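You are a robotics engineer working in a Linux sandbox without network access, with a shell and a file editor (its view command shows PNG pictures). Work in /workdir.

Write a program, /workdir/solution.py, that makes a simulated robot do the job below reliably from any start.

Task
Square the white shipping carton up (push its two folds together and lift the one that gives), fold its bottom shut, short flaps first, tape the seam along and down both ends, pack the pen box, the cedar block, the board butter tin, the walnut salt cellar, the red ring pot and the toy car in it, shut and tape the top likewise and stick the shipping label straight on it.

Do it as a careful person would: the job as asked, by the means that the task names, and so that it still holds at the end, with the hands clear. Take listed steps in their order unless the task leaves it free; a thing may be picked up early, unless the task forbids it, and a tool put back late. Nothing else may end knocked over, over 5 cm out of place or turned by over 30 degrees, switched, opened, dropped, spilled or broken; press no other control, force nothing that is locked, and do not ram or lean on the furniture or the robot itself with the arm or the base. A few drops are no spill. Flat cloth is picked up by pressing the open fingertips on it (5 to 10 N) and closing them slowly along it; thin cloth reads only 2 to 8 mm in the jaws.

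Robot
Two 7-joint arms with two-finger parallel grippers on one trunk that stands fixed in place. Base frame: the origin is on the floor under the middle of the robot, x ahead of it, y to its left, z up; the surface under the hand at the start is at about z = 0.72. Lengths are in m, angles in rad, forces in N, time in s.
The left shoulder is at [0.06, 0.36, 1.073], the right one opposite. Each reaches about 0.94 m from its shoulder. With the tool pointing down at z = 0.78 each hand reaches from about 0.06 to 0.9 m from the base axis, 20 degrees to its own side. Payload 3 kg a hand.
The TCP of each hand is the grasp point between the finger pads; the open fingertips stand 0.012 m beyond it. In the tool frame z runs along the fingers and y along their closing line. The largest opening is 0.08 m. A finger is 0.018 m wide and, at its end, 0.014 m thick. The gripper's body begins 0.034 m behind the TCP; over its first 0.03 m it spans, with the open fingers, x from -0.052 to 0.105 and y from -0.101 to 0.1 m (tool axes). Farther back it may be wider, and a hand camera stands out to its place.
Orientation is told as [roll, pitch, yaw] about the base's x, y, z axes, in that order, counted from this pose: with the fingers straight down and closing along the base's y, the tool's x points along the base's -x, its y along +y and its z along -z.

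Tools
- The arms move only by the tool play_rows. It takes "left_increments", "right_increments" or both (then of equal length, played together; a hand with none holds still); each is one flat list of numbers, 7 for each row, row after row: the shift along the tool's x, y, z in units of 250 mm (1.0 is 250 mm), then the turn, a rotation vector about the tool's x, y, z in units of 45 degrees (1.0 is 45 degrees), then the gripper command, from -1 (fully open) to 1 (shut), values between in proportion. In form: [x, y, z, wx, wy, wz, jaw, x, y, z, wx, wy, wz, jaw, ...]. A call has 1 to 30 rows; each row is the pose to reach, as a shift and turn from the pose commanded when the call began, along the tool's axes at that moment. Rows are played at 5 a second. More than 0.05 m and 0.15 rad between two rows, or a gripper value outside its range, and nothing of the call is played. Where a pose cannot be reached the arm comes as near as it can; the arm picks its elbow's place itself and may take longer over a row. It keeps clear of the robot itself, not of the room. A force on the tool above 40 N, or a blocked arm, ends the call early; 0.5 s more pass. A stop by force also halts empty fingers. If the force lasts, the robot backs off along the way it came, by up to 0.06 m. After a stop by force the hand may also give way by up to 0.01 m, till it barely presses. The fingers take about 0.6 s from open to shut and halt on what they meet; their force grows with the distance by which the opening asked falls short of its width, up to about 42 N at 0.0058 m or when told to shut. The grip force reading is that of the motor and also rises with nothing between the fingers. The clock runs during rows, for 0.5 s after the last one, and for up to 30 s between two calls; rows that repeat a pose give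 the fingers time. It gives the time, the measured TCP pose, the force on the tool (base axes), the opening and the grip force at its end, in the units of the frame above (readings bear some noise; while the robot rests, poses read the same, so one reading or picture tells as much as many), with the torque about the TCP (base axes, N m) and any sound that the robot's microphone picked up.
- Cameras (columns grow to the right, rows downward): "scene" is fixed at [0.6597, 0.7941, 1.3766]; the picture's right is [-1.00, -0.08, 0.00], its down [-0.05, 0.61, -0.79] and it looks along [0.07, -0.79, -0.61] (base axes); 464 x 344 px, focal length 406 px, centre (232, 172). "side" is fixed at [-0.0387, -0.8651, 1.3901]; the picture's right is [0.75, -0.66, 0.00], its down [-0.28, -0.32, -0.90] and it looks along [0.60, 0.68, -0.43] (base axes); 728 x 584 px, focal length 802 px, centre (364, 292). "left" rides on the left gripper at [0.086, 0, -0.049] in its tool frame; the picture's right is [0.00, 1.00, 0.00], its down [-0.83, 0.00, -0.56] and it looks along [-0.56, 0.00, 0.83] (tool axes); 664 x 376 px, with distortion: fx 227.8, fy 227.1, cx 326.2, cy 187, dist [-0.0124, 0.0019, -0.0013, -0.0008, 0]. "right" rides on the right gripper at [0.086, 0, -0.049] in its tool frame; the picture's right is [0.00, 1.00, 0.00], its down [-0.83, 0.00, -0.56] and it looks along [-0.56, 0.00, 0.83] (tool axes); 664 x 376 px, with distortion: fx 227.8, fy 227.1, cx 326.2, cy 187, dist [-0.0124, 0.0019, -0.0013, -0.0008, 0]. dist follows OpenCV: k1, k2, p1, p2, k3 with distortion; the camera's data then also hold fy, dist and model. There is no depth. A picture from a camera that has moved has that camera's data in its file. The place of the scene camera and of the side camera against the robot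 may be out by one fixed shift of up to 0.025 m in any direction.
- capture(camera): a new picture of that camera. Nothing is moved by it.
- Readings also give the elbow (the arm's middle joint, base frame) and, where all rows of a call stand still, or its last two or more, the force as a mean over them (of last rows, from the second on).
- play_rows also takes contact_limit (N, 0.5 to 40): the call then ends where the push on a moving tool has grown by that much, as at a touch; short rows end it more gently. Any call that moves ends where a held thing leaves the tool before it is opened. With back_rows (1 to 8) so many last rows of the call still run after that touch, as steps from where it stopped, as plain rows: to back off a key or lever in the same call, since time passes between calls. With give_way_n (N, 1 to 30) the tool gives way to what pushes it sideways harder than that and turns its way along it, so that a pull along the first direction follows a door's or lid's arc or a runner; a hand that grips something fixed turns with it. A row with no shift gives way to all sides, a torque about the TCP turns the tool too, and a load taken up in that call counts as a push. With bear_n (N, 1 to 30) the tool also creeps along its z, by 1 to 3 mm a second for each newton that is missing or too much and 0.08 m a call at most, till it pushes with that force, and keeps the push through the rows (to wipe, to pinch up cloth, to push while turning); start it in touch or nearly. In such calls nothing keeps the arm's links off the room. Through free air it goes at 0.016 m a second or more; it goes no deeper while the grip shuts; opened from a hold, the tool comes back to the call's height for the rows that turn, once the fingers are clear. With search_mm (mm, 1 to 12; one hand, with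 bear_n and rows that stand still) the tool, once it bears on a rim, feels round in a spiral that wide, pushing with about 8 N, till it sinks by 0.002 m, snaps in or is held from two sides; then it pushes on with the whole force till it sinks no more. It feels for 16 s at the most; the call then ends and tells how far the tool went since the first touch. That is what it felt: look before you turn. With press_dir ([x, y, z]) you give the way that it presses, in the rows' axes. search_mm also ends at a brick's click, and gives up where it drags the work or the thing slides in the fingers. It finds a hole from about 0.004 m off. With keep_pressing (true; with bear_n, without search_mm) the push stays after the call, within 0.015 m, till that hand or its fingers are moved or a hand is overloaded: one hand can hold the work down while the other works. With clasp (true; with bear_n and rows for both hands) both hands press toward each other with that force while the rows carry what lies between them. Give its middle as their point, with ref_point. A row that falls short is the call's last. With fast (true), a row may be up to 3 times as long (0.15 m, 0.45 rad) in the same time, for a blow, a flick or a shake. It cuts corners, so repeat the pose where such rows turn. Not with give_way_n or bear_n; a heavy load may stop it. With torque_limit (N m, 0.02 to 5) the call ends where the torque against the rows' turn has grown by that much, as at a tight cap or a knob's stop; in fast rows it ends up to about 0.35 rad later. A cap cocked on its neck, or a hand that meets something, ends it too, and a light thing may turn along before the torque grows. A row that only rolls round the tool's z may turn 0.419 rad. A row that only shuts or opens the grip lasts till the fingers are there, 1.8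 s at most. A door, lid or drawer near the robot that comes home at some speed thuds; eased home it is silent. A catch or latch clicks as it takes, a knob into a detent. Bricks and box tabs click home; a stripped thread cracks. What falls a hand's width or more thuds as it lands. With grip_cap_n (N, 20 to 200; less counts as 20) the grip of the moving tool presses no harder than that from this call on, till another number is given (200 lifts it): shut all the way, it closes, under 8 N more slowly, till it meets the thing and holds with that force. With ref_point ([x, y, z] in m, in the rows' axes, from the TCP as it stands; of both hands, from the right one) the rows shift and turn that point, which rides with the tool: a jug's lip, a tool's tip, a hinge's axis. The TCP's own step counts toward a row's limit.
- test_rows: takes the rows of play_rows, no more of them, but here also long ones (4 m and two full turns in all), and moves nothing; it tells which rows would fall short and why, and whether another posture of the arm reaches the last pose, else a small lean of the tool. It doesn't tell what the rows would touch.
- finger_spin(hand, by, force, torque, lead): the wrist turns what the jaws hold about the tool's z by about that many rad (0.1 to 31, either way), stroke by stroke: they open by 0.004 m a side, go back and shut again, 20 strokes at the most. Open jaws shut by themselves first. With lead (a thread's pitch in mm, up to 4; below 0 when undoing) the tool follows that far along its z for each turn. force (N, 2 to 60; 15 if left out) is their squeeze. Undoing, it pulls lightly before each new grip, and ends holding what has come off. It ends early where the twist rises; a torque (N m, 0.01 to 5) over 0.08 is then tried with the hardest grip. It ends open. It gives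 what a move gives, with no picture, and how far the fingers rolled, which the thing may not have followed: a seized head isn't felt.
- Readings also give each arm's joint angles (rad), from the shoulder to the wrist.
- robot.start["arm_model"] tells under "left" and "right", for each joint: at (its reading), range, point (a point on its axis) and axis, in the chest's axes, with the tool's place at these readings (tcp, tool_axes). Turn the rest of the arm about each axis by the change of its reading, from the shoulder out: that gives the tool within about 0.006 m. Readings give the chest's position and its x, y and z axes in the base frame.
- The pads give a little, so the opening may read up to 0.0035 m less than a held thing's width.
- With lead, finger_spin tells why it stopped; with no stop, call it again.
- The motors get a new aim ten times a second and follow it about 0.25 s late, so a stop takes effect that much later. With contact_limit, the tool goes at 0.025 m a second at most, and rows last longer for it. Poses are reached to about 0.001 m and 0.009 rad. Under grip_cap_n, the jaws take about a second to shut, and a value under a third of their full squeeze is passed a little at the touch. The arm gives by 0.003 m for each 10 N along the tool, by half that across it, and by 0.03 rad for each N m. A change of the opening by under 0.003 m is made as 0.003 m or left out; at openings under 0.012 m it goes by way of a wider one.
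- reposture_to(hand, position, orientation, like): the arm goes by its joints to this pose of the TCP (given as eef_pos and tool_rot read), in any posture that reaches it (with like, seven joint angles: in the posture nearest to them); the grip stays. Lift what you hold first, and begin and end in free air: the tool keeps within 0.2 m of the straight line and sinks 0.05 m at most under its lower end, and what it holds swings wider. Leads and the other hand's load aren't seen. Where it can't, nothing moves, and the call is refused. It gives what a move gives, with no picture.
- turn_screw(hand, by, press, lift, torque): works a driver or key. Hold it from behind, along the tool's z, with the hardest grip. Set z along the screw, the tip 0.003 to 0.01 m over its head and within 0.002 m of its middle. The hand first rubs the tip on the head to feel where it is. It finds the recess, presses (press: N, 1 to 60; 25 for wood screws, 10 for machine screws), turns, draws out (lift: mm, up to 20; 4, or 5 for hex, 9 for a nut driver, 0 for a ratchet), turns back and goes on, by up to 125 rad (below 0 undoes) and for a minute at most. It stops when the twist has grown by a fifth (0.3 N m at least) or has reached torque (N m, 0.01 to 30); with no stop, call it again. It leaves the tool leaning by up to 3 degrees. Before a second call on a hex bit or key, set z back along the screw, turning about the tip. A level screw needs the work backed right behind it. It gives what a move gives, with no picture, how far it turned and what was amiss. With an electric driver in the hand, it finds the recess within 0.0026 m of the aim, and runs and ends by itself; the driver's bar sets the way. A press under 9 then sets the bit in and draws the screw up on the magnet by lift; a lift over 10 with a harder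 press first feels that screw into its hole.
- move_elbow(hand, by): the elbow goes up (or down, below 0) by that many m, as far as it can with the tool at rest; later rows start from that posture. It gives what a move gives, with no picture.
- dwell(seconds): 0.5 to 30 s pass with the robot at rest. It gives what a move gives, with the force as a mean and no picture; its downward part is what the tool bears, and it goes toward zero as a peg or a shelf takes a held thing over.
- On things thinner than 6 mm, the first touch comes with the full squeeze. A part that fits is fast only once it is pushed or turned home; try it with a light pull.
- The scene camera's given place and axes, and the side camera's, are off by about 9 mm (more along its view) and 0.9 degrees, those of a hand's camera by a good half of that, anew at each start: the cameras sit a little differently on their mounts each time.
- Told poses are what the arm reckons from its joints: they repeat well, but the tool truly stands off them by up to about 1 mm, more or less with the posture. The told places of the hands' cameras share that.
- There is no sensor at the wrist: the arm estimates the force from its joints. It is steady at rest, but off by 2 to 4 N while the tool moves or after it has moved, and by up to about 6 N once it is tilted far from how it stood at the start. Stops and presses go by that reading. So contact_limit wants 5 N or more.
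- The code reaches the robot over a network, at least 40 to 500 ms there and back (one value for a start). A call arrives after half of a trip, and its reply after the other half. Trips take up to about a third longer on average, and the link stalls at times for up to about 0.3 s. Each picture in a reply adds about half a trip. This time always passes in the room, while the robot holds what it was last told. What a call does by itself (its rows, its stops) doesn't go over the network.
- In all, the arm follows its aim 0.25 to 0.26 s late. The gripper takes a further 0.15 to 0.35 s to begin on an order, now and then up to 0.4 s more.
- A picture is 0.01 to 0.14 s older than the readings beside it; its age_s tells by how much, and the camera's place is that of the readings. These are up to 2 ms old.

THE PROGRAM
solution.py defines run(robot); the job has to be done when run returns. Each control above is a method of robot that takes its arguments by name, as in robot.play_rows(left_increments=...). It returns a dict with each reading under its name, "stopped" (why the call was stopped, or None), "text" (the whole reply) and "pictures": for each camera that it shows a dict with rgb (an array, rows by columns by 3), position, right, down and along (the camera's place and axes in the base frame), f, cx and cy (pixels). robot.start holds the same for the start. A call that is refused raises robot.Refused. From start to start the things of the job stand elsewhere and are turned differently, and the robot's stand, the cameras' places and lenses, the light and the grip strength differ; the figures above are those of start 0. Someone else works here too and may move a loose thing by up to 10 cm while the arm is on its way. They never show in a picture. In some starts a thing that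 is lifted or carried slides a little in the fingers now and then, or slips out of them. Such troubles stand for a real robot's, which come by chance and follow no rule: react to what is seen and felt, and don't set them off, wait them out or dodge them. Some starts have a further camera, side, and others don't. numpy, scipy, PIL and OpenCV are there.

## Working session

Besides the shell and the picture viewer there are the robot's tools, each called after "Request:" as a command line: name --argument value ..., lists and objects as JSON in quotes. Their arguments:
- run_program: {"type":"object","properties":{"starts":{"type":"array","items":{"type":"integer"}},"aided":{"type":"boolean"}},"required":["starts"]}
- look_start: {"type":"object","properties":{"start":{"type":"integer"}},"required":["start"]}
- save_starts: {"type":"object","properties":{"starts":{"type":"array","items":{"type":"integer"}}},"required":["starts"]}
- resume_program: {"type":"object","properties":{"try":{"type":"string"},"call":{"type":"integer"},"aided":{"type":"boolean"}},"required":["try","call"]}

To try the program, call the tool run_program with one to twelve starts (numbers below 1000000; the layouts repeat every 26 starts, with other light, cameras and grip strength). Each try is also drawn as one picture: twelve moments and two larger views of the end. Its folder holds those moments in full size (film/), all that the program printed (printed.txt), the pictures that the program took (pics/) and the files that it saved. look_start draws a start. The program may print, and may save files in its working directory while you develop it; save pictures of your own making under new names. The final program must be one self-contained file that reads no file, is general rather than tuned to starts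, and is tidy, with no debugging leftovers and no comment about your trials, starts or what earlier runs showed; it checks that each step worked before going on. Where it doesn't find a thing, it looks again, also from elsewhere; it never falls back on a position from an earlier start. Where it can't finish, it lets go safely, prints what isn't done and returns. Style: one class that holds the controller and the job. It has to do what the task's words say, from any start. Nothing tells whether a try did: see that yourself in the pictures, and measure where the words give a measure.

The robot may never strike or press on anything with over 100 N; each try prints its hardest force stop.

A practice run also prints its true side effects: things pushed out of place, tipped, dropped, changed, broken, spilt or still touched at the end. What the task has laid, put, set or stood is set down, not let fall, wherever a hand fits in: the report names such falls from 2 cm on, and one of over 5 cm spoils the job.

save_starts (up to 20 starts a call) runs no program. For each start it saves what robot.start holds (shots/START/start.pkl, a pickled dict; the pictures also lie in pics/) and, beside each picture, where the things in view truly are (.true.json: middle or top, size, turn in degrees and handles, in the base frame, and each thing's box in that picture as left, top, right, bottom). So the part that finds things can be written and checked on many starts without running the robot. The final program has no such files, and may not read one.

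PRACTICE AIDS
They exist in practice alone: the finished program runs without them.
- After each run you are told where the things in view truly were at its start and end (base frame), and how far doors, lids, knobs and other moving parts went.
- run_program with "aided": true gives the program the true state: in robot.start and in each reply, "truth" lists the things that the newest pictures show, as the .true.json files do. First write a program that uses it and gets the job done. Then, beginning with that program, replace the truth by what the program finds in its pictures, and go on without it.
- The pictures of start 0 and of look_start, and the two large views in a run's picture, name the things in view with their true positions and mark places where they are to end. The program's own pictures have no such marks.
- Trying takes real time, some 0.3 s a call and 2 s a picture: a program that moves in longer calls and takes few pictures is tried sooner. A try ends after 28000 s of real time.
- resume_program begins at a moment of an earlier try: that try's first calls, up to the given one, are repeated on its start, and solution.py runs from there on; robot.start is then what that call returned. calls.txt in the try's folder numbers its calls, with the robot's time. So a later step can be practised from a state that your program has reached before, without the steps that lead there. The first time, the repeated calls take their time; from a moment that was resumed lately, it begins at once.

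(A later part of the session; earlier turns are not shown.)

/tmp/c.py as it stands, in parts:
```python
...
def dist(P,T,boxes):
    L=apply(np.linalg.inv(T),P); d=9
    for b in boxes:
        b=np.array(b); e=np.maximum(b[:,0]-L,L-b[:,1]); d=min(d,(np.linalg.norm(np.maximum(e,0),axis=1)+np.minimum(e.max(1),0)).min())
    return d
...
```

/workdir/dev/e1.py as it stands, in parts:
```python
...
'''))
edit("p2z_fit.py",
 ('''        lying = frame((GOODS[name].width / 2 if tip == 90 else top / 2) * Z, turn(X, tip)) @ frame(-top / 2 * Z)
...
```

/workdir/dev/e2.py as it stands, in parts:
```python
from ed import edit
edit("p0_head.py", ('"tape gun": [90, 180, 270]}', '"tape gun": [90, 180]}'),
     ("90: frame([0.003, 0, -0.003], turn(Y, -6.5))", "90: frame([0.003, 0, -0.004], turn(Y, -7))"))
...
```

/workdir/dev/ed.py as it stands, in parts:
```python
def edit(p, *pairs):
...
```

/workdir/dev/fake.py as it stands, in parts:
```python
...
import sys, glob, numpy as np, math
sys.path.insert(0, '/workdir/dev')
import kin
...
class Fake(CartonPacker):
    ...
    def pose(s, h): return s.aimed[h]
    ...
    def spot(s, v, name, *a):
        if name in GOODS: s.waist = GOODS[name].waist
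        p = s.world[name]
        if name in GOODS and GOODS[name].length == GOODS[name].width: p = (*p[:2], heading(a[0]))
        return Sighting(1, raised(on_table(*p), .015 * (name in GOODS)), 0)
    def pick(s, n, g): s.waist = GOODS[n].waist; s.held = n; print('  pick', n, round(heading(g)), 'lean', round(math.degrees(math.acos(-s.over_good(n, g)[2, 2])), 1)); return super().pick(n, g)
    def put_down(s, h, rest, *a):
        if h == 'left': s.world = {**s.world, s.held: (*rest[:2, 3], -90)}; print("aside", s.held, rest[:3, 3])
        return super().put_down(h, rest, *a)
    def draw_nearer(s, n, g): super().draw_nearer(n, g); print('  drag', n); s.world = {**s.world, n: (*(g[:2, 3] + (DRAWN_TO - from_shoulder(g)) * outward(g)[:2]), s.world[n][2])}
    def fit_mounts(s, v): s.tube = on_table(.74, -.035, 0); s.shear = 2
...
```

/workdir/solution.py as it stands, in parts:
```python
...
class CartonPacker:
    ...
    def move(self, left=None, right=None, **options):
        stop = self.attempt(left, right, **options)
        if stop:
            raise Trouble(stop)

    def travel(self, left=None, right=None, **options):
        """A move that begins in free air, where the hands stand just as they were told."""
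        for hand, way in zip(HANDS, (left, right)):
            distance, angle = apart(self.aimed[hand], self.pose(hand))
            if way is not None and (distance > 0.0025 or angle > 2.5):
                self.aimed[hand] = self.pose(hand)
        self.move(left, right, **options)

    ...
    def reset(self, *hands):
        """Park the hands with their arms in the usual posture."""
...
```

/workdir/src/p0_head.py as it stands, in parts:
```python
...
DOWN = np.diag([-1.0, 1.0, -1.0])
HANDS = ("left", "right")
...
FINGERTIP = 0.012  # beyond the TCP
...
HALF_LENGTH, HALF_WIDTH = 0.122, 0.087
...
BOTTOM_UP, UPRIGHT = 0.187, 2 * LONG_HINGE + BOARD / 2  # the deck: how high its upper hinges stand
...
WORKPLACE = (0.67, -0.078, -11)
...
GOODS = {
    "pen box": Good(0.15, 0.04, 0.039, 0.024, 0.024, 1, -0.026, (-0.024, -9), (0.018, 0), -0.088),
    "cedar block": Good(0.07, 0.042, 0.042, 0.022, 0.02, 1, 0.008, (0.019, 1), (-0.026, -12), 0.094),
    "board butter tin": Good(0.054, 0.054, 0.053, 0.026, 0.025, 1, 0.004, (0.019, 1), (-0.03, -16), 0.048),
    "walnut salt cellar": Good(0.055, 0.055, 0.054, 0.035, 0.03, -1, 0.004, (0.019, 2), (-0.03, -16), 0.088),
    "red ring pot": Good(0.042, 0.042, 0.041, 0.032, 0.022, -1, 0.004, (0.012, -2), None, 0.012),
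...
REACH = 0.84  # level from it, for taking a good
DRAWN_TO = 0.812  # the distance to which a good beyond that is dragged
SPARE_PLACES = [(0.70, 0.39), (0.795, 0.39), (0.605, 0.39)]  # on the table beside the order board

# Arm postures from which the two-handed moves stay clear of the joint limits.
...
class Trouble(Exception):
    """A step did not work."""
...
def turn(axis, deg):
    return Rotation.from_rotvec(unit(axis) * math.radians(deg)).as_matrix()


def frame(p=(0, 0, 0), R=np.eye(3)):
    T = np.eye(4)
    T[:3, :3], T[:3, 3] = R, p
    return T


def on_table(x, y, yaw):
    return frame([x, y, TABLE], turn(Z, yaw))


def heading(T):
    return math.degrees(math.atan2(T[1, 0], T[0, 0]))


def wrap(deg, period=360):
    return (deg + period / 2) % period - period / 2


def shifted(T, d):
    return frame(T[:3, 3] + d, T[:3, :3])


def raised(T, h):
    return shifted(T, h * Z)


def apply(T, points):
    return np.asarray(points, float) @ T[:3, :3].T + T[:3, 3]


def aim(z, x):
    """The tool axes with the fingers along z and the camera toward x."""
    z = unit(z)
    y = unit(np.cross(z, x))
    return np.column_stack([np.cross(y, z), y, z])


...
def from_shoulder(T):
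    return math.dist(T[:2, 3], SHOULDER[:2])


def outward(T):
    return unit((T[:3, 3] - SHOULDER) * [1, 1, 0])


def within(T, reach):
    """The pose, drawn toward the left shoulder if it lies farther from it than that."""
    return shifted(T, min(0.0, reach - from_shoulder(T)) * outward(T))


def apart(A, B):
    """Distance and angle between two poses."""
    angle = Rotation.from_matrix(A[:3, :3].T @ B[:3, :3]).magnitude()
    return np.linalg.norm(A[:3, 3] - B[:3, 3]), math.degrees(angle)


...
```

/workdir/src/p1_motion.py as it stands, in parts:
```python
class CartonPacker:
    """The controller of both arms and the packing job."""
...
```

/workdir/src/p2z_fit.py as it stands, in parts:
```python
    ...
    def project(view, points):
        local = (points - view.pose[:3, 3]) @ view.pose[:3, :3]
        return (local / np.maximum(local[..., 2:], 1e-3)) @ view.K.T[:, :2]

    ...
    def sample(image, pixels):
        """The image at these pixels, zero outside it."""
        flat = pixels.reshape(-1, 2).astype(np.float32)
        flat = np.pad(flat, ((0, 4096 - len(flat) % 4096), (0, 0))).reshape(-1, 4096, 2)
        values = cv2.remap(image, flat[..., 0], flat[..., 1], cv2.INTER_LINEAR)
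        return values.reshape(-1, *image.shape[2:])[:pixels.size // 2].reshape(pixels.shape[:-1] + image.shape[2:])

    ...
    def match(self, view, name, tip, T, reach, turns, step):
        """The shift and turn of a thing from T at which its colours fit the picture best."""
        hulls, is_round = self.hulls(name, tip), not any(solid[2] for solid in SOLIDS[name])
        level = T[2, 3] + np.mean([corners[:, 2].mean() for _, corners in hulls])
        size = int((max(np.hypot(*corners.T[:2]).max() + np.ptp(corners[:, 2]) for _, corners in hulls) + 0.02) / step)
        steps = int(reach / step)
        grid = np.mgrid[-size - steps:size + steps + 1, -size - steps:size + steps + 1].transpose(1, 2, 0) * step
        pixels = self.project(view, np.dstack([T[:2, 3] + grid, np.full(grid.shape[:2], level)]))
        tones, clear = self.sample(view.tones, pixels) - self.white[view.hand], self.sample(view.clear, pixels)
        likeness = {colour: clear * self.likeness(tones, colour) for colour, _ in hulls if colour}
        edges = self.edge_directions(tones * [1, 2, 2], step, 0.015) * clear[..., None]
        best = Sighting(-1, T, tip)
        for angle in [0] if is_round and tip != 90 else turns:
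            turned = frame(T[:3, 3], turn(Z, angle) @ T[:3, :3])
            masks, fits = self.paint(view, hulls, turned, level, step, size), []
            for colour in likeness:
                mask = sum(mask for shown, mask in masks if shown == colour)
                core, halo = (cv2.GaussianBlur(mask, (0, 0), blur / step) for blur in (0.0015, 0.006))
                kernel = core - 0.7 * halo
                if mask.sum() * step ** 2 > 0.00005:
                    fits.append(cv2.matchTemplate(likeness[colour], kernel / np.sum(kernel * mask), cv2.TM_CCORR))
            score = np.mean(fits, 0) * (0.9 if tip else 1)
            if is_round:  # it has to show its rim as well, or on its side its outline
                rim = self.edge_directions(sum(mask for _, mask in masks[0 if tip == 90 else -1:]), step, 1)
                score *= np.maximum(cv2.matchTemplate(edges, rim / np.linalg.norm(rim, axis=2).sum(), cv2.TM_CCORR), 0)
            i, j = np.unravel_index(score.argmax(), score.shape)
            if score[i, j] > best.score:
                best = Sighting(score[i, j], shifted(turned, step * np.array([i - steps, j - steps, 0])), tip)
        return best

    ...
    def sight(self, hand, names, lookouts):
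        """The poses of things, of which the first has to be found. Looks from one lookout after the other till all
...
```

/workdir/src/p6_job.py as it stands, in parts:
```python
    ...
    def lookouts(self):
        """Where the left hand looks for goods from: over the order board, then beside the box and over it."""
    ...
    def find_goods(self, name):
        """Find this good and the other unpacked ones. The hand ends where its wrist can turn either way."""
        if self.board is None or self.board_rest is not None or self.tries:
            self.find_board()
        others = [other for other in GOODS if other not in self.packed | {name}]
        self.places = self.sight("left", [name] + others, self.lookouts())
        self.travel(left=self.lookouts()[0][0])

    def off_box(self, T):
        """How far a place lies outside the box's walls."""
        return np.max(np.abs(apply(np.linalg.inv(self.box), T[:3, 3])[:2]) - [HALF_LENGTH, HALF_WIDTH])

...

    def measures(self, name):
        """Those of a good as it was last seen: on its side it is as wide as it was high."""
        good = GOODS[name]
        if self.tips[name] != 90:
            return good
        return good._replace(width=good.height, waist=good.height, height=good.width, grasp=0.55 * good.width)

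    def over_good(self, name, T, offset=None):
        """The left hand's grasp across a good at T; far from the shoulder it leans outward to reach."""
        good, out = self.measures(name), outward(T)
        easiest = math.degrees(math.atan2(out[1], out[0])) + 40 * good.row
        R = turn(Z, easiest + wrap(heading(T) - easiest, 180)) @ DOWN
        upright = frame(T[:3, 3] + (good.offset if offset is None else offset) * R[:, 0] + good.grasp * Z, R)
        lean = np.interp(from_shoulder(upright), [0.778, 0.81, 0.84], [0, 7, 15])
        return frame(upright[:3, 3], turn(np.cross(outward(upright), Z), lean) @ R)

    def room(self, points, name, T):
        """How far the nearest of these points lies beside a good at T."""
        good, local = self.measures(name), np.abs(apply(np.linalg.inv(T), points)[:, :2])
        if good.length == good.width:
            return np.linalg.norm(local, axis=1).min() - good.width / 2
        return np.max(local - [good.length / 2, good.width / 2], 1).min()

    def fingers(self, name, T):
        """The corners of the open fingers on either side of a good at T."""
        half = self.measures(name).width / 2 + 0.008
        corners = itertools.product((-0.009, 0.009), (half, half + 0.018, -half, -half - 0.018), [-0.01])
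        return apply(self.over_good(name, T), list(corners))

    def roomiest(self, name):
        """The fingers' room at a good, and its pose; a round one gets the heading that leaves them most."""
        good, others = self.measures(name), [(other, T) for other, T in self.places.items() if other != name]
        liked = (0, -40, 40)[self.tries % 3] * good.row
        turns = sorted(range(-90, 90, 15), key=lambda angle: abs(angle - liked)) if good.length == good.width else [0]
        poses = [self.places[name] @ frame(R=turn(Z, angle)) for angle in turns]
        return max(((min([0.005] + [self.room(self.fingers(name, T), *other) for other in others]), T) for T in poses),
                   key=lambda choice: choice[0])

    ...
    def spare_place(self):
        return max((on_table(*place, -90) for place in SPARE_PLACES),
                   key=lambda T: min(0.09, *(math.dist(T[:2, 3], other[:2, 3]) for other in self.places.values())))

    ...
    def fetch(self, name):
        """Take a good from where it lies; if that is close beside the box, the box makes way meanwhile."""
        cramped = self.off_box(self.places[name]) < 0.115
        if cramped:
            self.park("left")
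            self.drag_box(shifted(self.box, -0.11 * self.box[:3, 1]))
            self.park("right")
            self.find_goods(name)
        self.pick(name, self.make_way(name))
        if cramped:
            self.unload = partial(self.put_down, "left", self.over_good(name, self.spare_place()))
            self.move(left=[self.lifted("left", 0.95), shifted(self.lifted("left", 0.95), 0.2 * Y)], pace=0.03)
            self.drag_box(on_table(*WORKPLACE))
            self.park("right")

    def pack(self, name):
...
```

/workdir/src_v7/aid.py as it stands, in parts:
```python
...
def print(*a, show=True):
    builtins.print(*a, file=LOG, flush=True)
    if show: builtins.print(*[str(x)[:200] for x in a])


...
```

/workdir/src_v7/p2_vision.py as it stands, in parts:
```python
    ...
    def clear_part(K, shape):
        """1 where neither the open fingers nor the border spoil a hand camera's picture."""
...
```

View /workdir/v/m.png

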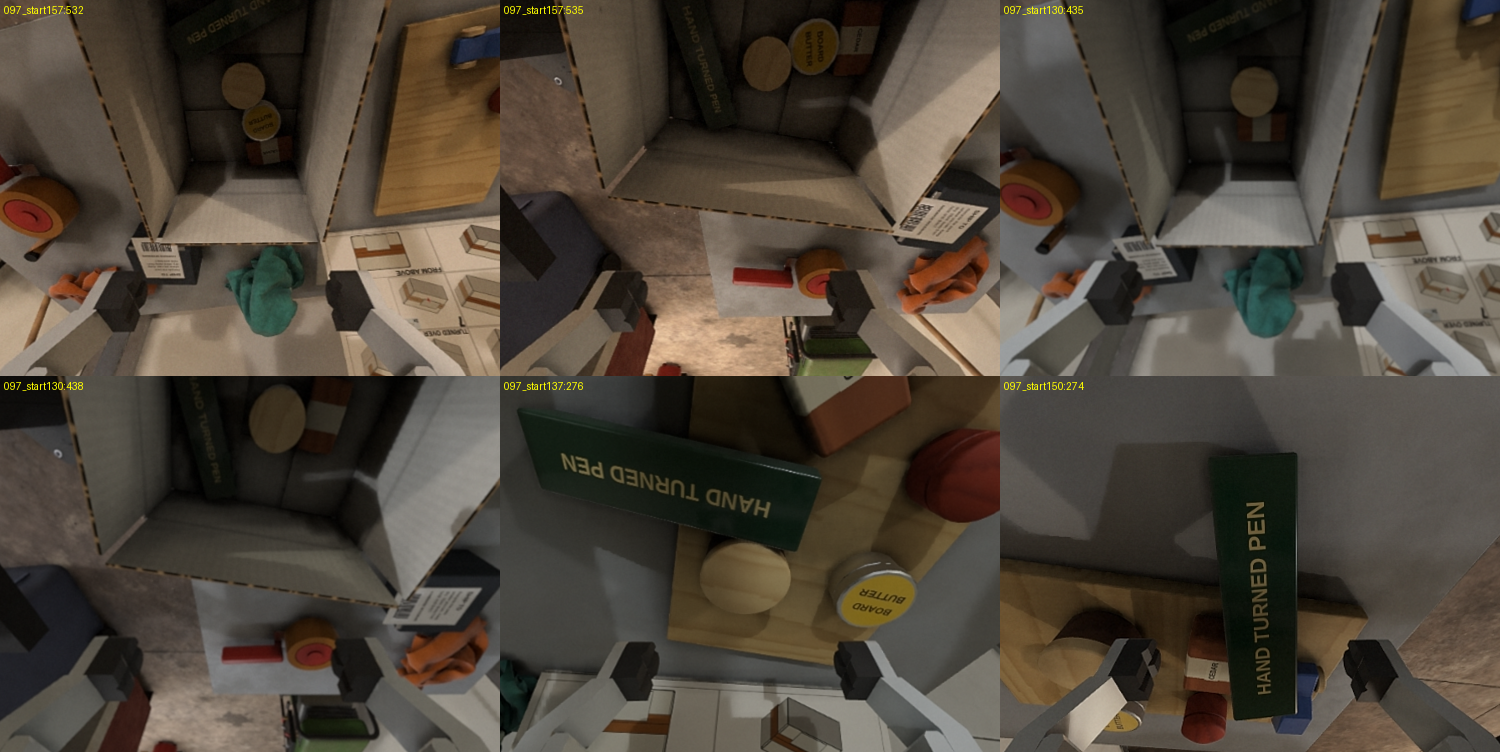

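```bash
cd /workdir; awk '/^DROP pack the walnut/{f=1} f{print} /not where it was seen/{if(f)exit}' runs/097_start137/log.txt | grep -E "DROP|spot walnut" | cut -c1-130; awk '/^DROP pack the cedar/{f=1} f{print} /jaws missed/{if(f)exit}' runs/097_start137/log.txt | grep -E "DROP|spot (pen|cedar)|pick:|STOP" | cut -c1-120 | tail -9; cat > dev/shade.py <<'EOF'
import sys, glob, pickle, numpy as np
src = "".join(open(f).read() for f in sorted(glob.glob("/workdir/src/p[0-8]*.py")))
M = {}; exec(compile(src, "job", "exec"), M); globals().update({k: v for k, v in M.items() if not k.startswith("__")})
def load(run, call):
    d = pickle.load(open(f"/workdir/runs/{run}/view_{call:03d}_left.pkl", "rb")); v = d["view"]
    r, g, b = np.log(v.rgb.astype(np.float32) + 12).transpose(2, 0, 1)
    v.tones = np.dstack([(r + g + b) / 3, r - g, g - b]); v.clear = CartonPacker.clear_part(v.K, v.rgb.shape[:2])
    j = CartonPacker.__new__(CartonPacker); j.__dict__.update(pickle.load(open(f"/workdir/runs/{run}/state_14.pkl", "rb"))); j.tries = 1
    return j, v
if __name__ == "__main__":
  for run, call in (("097_start157", 532), ("097_start157", 535), ("097_start130", 435), ("097_start130", 438)):
    for sh in (0, 0.4, 0.7):
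        j, v = load(run, call); j.white = {"left": j.white["left"] - [sh, 0, 0]}
        s = j.spot(v, "walnut salt cellar", on_table(*j.box[:2, 3], -90), 0.24)
        print(run, call, sh, round(s.score, 2), s.pose[:2, 3].round(3), s.tip)
EOF
python3 dev/shade.py
```

```text
DROP pack the walnut salt cellar 3 19 9 [0.747 0.121 0.828]
   spot walnut salt cellar 0.54 [0.7851 0.1443 0.735 ] -90.0 tip0 ([0.772, 0.15, 0.777], -81.0, 0)
   spot walnut salt cellar 0.71 [0.791  0.1398 0.735 ] -90.0 tip0 ([0.772, 0.15, 0.777], -81.0, 0)
   spot walnut salt cellar 0.75 [0.824 0.475 0.72 ] -90.0 tip0 ([0.807, 0.451, 0.762], -94.0, 0)
   spot walnut salt cellar 0.32 [0.818  0.4512 0.72  ] -165.0 tip0 ([0.807, 0.451, 0.762], -94.0, 0)
   spot pen box 0.64 [0.77   0.1262 0.72  ] -90.0 tip0 ([0.762, 0.127, 0.747], -85.0, 11)
   spot pen box 0.67 [0.7617 0.1486 0.735 ] -85.5 tip0 ([0.762, 0.127, 0.747], -85.0, 11)
   spot pen box 0.71 [0.7617 0.1418 0.735 ] -84.8 tip0 ([0.762, 0.127, 0.747], -85.0, 11)
[518 949s] pick:1354 | l [0.759,0.168,0.794] e[-0.1,-0.2,-0.1] F[0,-1,0] g0.0796 
[519 951s] pick:1355 | l [0.759,0.167,0.794] e[-0.1,-0.3,-0.1] F[0,-1,0] g0.0558 
[520 952s] pick:1357 | l [0.76,0.167,0.784] e[0.0,0.0,0.0] F[0,-1,1] g0.0554 
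   STOP 520 stopped in row 1 (left hand): the force on the tool changed by as much as was asked; the commanded pose now 
[521 953s] pick:1361 | l [0.76,0.168,0.786] e[-0.3,0.6,-0.2] F[0,0,0] g0.0558 
[522 955s] pick:1362 | l [0.76,0.168,0.786] e[-0.3,0.6,-0.3] F[0,0,-1] g0.0000 
097_start157 532 0 0.14 [0.664 0.144] 90
097_start157 532 0.4 0.84 [ 0.671 -0.074] 0
097_start157 532 0.7 0.85 [ 0.671 -0.074] 0
097_start157 535 0 0.15 [ 0.672 -0.075] 180
097_start157 535 0.4 0.87 [ 0.671 -0.074] 0
097_start157 535 0.7 0.88 [ 0.671 -0.074] 0
097_start130 435 0 0.14 [0.863 0.136] 0
097_start130 435 0.4 0.7 [ 0.692 -0.064] 0
097_start130 435 0.7 0.68 [ 0.692 -0.064] 0
097_start130 438 0 0.16 [ 0.691 -0.065] 0
097_start130 438 0.4 0.6 [ 0.689 -0.064] 0
097_start130 438 0.7 0.59 [ 0.689 -0.064] 0
```

```bash
cd /workdir; cat > /tmp/e3.py <<'EOF'
import sys; sys.path.insert(0, "/workdir/dev")
from ed import edit
edit("p2z_fit.py",
 ("""        pixels = self.project(view, np.dstack([T[:2, 3] + grid, np.full(grid.shape[:2], level)]))
        tones, clear = self.sample(view.tones, pixels) - self.white[view.hand], self.sample(view.clear, pixels)
""", """        points = np.dstack([T[:2, 3] + grid, np.full(grid.shape[:2], level)])
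        pixels = self.project(view, points)
        tones, clear = self.sample(view.tones, pixels) - self.white[view.hand], self.sample(view.clear, pixels)
        if name in GOODS:  # it is darker in the box
            tones[..., 0] += 0.5 * (self.off_box(points) < 0)
"""))
edit("p0_head.py",
 ("""def apart(A, B):""", '''def leaning(upright):
    """The left hand's pose, leaning outward where it would not reach otherwise."""
    lean = np.interp(from_shoulder(upright), [0.778, 0.81, 0.84], [0, 7, 15])
    return frame(upright[:3, 3], turn(np.cross(outward(upright), Z), lean) @ upright[:3, :3])


def apart(A, B):'''),
 ("""DRAWN_TO = 0.812  # the distance to which a good beyond that is dragged
""", """DRAWN_TO = 0.812  # the distance to which a good beyond that is dragged
HAND_ROOM = 0.115  # between a good's middle and the box, for taking it
"""))
edit("p6_job.py",
 (("    def off_box(self, T):", "    def measures("), '''    def off_box(self, points):
        """How far points lie outside the box's walls."""
        return np.max(np.abs(apply(np.linalg.inv(self.box), points)[..., :2]) - [HALF_LENGTH, HALF_WIDTH], -1)

    def lies_in_box(self, name):
        """Whether a good that seems to have slipped into the box is also seen there from right above."""
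        if self.off_box(self.places[name][:3, 3]) < 0:
            with suppress(Trouble):
                return self.off_box(self.sight("left", [name], self.lookouts()[3:])[name][:3, 3]) < 0
        return False

'''),
 (("    def over_good(", "    def room("), '''    def over_good(self, name, T, offset=None):
        """The left hand's grasp across a good at T, whichever way round is easier on the wrist."""
        good, out = self.measures(name), outward(T)
        easiest = math.degrees(math.atan2(out[1], out[0])) + 40 * good.row
        R = turn(Z, easiest + wrap(heading(T) - easiest, 180)) @ DOWN
        return leaning(frame(T[:3, 3] + (good.offset if offset is None else offset) * R[:, 0] + good.grasp * Z, R))

'''),
 (("    def roomiest(", "    def draw_nearer("), '''    def rooms(self, points, name):
        """The room between these points and each of the other unpacked goods."""
        return {other: self.room(points, other, T) for other, T in self.places.items() if other != name}

    def roomiest(self, name):
        """The fingers' room at a good, and its pose; a round one gets the heading that leaves them most."""
        good = self.measures(name)
        liked = (0, -40, 40)[self.tries % 3] * good.row
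        turns = sorted(range(-90, 90, 15), key=lambda angle: abs(angle - liked)) if good.length == good.width else [0]
        poses = [self.places[name] @ frame(R=turn(Z, angle)) for angle in turns]
        return max(((min([0.005, *self.rooms(self.fingers(name, T), name).values()]), T) for T in poses),
                   key=lambda choice: choice[0])

    def make_way(self, name):
        """Bring a good within reach and clear of the others, setting aside what is in the way. Returns its pose."""
        askew = self.tries > 1 and GOODS[name].length > GOODS[name].width  # taking it as it lies has failed
        for _ in GOODS:
            good = self.roomiest(name)[1]
            far, out = from_shoulder(self.over_good(name, good)) > REACH, outward(good)
            drawn = good[:3, 3] + (DRAWN_TO - from_shoulder(good)) * out
            path = [drawn + along * out + across * GOODS[name].length * np.cross(Z, out)
                    for along in np.linspace(-0.07, 0.07, 9) for across in np.linspace(-0.5, 0.5, 9)]
            rooms = self.rooms(path if far else self.fingers(name, good), name)
            blocking = {other: self.roomiest(other)[0] for other in rooms if rooms[other] < 0}
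            if blocking and (far or max(blocking.values()) > 0):
                self.set_aside(max(blocking, key=blocking.get))
            elif far:
                self.draw_nearer(name, good)
            elif blocking or askew:
                self.drag_clear(name, good)
                askew = False
            else:
                return good
            self.find_goods(name)
        raise Trouble(f"the {name} cannot be got at")

    def spare_grasp(self, name):
        """The grasp at which a good lies on the freest of the spare places."""
        spare = max((on_table(x, y + max(0.0, GOODS[name].length / 2 - 0.04), -90) for x, y in SPARE_PLACES),
                    key=lambda T: min(0.09, *(math.dist(T[:2, 3], other[:2, 3]) for other in self.places.values())))
        return self.over_good(name, spare)

    def set_aside(self, name):
        self.pick(name, self.roomiest(name)[1])
        if not self.put_down("left", self.spare_grasp(name), 0.075):
            raise Trouble(f"the {name} has left the jaws")

    def drag_clear(self, name, good):
        """Press the shut fingertips on a good that lies against or on another and drag it where it has most room."""
        def room(T):
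            return min([self.off_box(T[:3, 3]) - HAND_ROOM,
                        *self.rooms([*self.fingers(name, T), T[:3, 3]], name).values()])

        def touch(T, height):
            return leaning(frame(T[:3, 3] + (self.measures(name).height + FINGERTIP + height) * Z, aim(-Z, Y)))

        goals = [within(shifted(good, 0.04 * turn(Z, angle) @ X), DRAWN_TO) for angle in range(0, 360, 30)]
        self.board_rest = self.board if self.board_rest is None else self.board_rest
        self.travel(left=(touch(good, 0.2), 0))
        self.attempt(left=touch(good, -0.012), contact_limit=8)
        height = self.aimed["left"][2, 3] - touch(good, 0.004)[2, 3]
        self.move(left=touch(good, height), pace=0.002)
        self.attempt(left=touch(max(goals, key=room), height), pace=0.004, contact_limit=25)
        self.move(left=raised(self.aimed["left"], 0.1))

'''),
 ("self.off_box(self.places[name]) < 0.115", "self.off_box(self.places[name][:3, 3]) < HAND_ROOM"),
 ("""self.over_good(name, self.spare_place()))
            self.move(left=[self.lifted""", """self.spare_grasp(name))
            self.move(left=[self.lifted"""))
EOF
python3 /tmp/e3.py && python3 build.py --final && awk 'length>120{print FILENAME": "FNR}' solution.py; cp keep/solution_091.py solution.py; python3 dev/fake.py 2>&1 | grep -v "^==" | cut -c1-100 | tail -12; python3 dev/fake.py 0 1 2 3 4 5 6 7 8 2>&1 | grep -E "SHORT|Error|tight" | cut -c1-160
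cat > /tmp/t.py <<'EOF'
import sys; sys.path.insert(0, "/workdir/dev")
from fake import *
cases = {"131": dict(pen=(.805, .1735, 85), cedar=(.756, .182, -94), tin=(.7, .39, -90), cellar=(.795, .39, -90), pot=(.758, .2755, -90), car=(.683, .226, -87)),
 "132": dict(pen=(.739, .145, 76), cedar=(.708, .182, -95), tin=(.805, .273, -90), cellar=(.805, .179, -90), pot=(.72, .2755, -90), car=(.645, .225, -86)),
 "158": dict(pen=(.728, .147, 75), cedar=(.693, .1885, 76), tin=(.805, .273, -90), cellar=(.805, .179, -90), pot=(.72, .2755, -90), car=(.645, .225, -86)),
 "159": dict(pen=(.7715, .159, 79), cedar=(.735, .186, 77), tin=(.7, .39, -90), cellar=(.795, .39, -90), pot=(.748, .279, -90), car=(.667, .2395, -94))}
class F(Fake):
    def attempt(s, left=None, right=None, **o):
        if o.get("contact_limit") == 25:
            p = s.world["pen box"]; s.world = {**s.world, "pen box": (*left[:2, 3], p[2])}; print("   clear", (left[:2, 3] - p[:2]).round(3))
        return super().attempt(left, right, **o)
for n, c in cases.items():
    f = F(); f.world = {**f.world, **{name: c[k] for k in c for name in GOODS if k in name.split() or k == "pen" == name[:3]}}
    f.tube = f.box = on_table(*WORKPLACE); f.deck = UPRIGHT; f.tries = 1; print(n); f.reset(*HANDS); f.pack("pen box")
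EOF
python3 /tmp/t.py
```

```text
  pick board butter tin -90 lean 3.8
aside board butter tin [0.7   0.386 0.745]
  pick walnut salt cellar -90 lean 5.7
aside walnut salt cellar [0.795 0.394 0.75 ]
  drag pen box
  pick pen box -93 lean 6.9
  pick cedar block -97 lean 0.0
  pick board butter tin -90 lean 0.0
  pick walnut salt cellar -90 lean 0.0
  pick red ring pot -90 lean 0.0
  pick toy car -90 lean 0.0
The job is done.
131
   clear [0.04 0.  ]
  pick pen box 85 lean 5.6
132
  pick walnut salt cellar -30 lean 0.0
aside walnut salt cellar [0.7   0.394 0.75 ]
   clear [0.04 0.  ]
  pick pen box 76 lean 0.0
158
  pick walnut salt cellar -45 lean 0.0
aside walnut salt cellar [0.7   0.394 0.75 ]
   clear [0.04 0.  ]
  pick pen box 75 lean 0.0
159
   clear [0.04 0.  ]
  pick pen box 79 lean 0.0
```

```bash
cd /workdir; sed -e 's/self.step.startswith("pack") and/self.step.startswith("pack the pen") and/' -e 's/rng.random() < 0.7:/rng.random() < 2:/' exp/stress.txt | head -18 > exp/pen.txt; tail -3 exp/pen.txt; python3 build.py -l 17 -c "$(cat exp/pen.txt)"
```

```text
            return "test drop"
    return _play(self, rows, **o)
Dev.play = play
```

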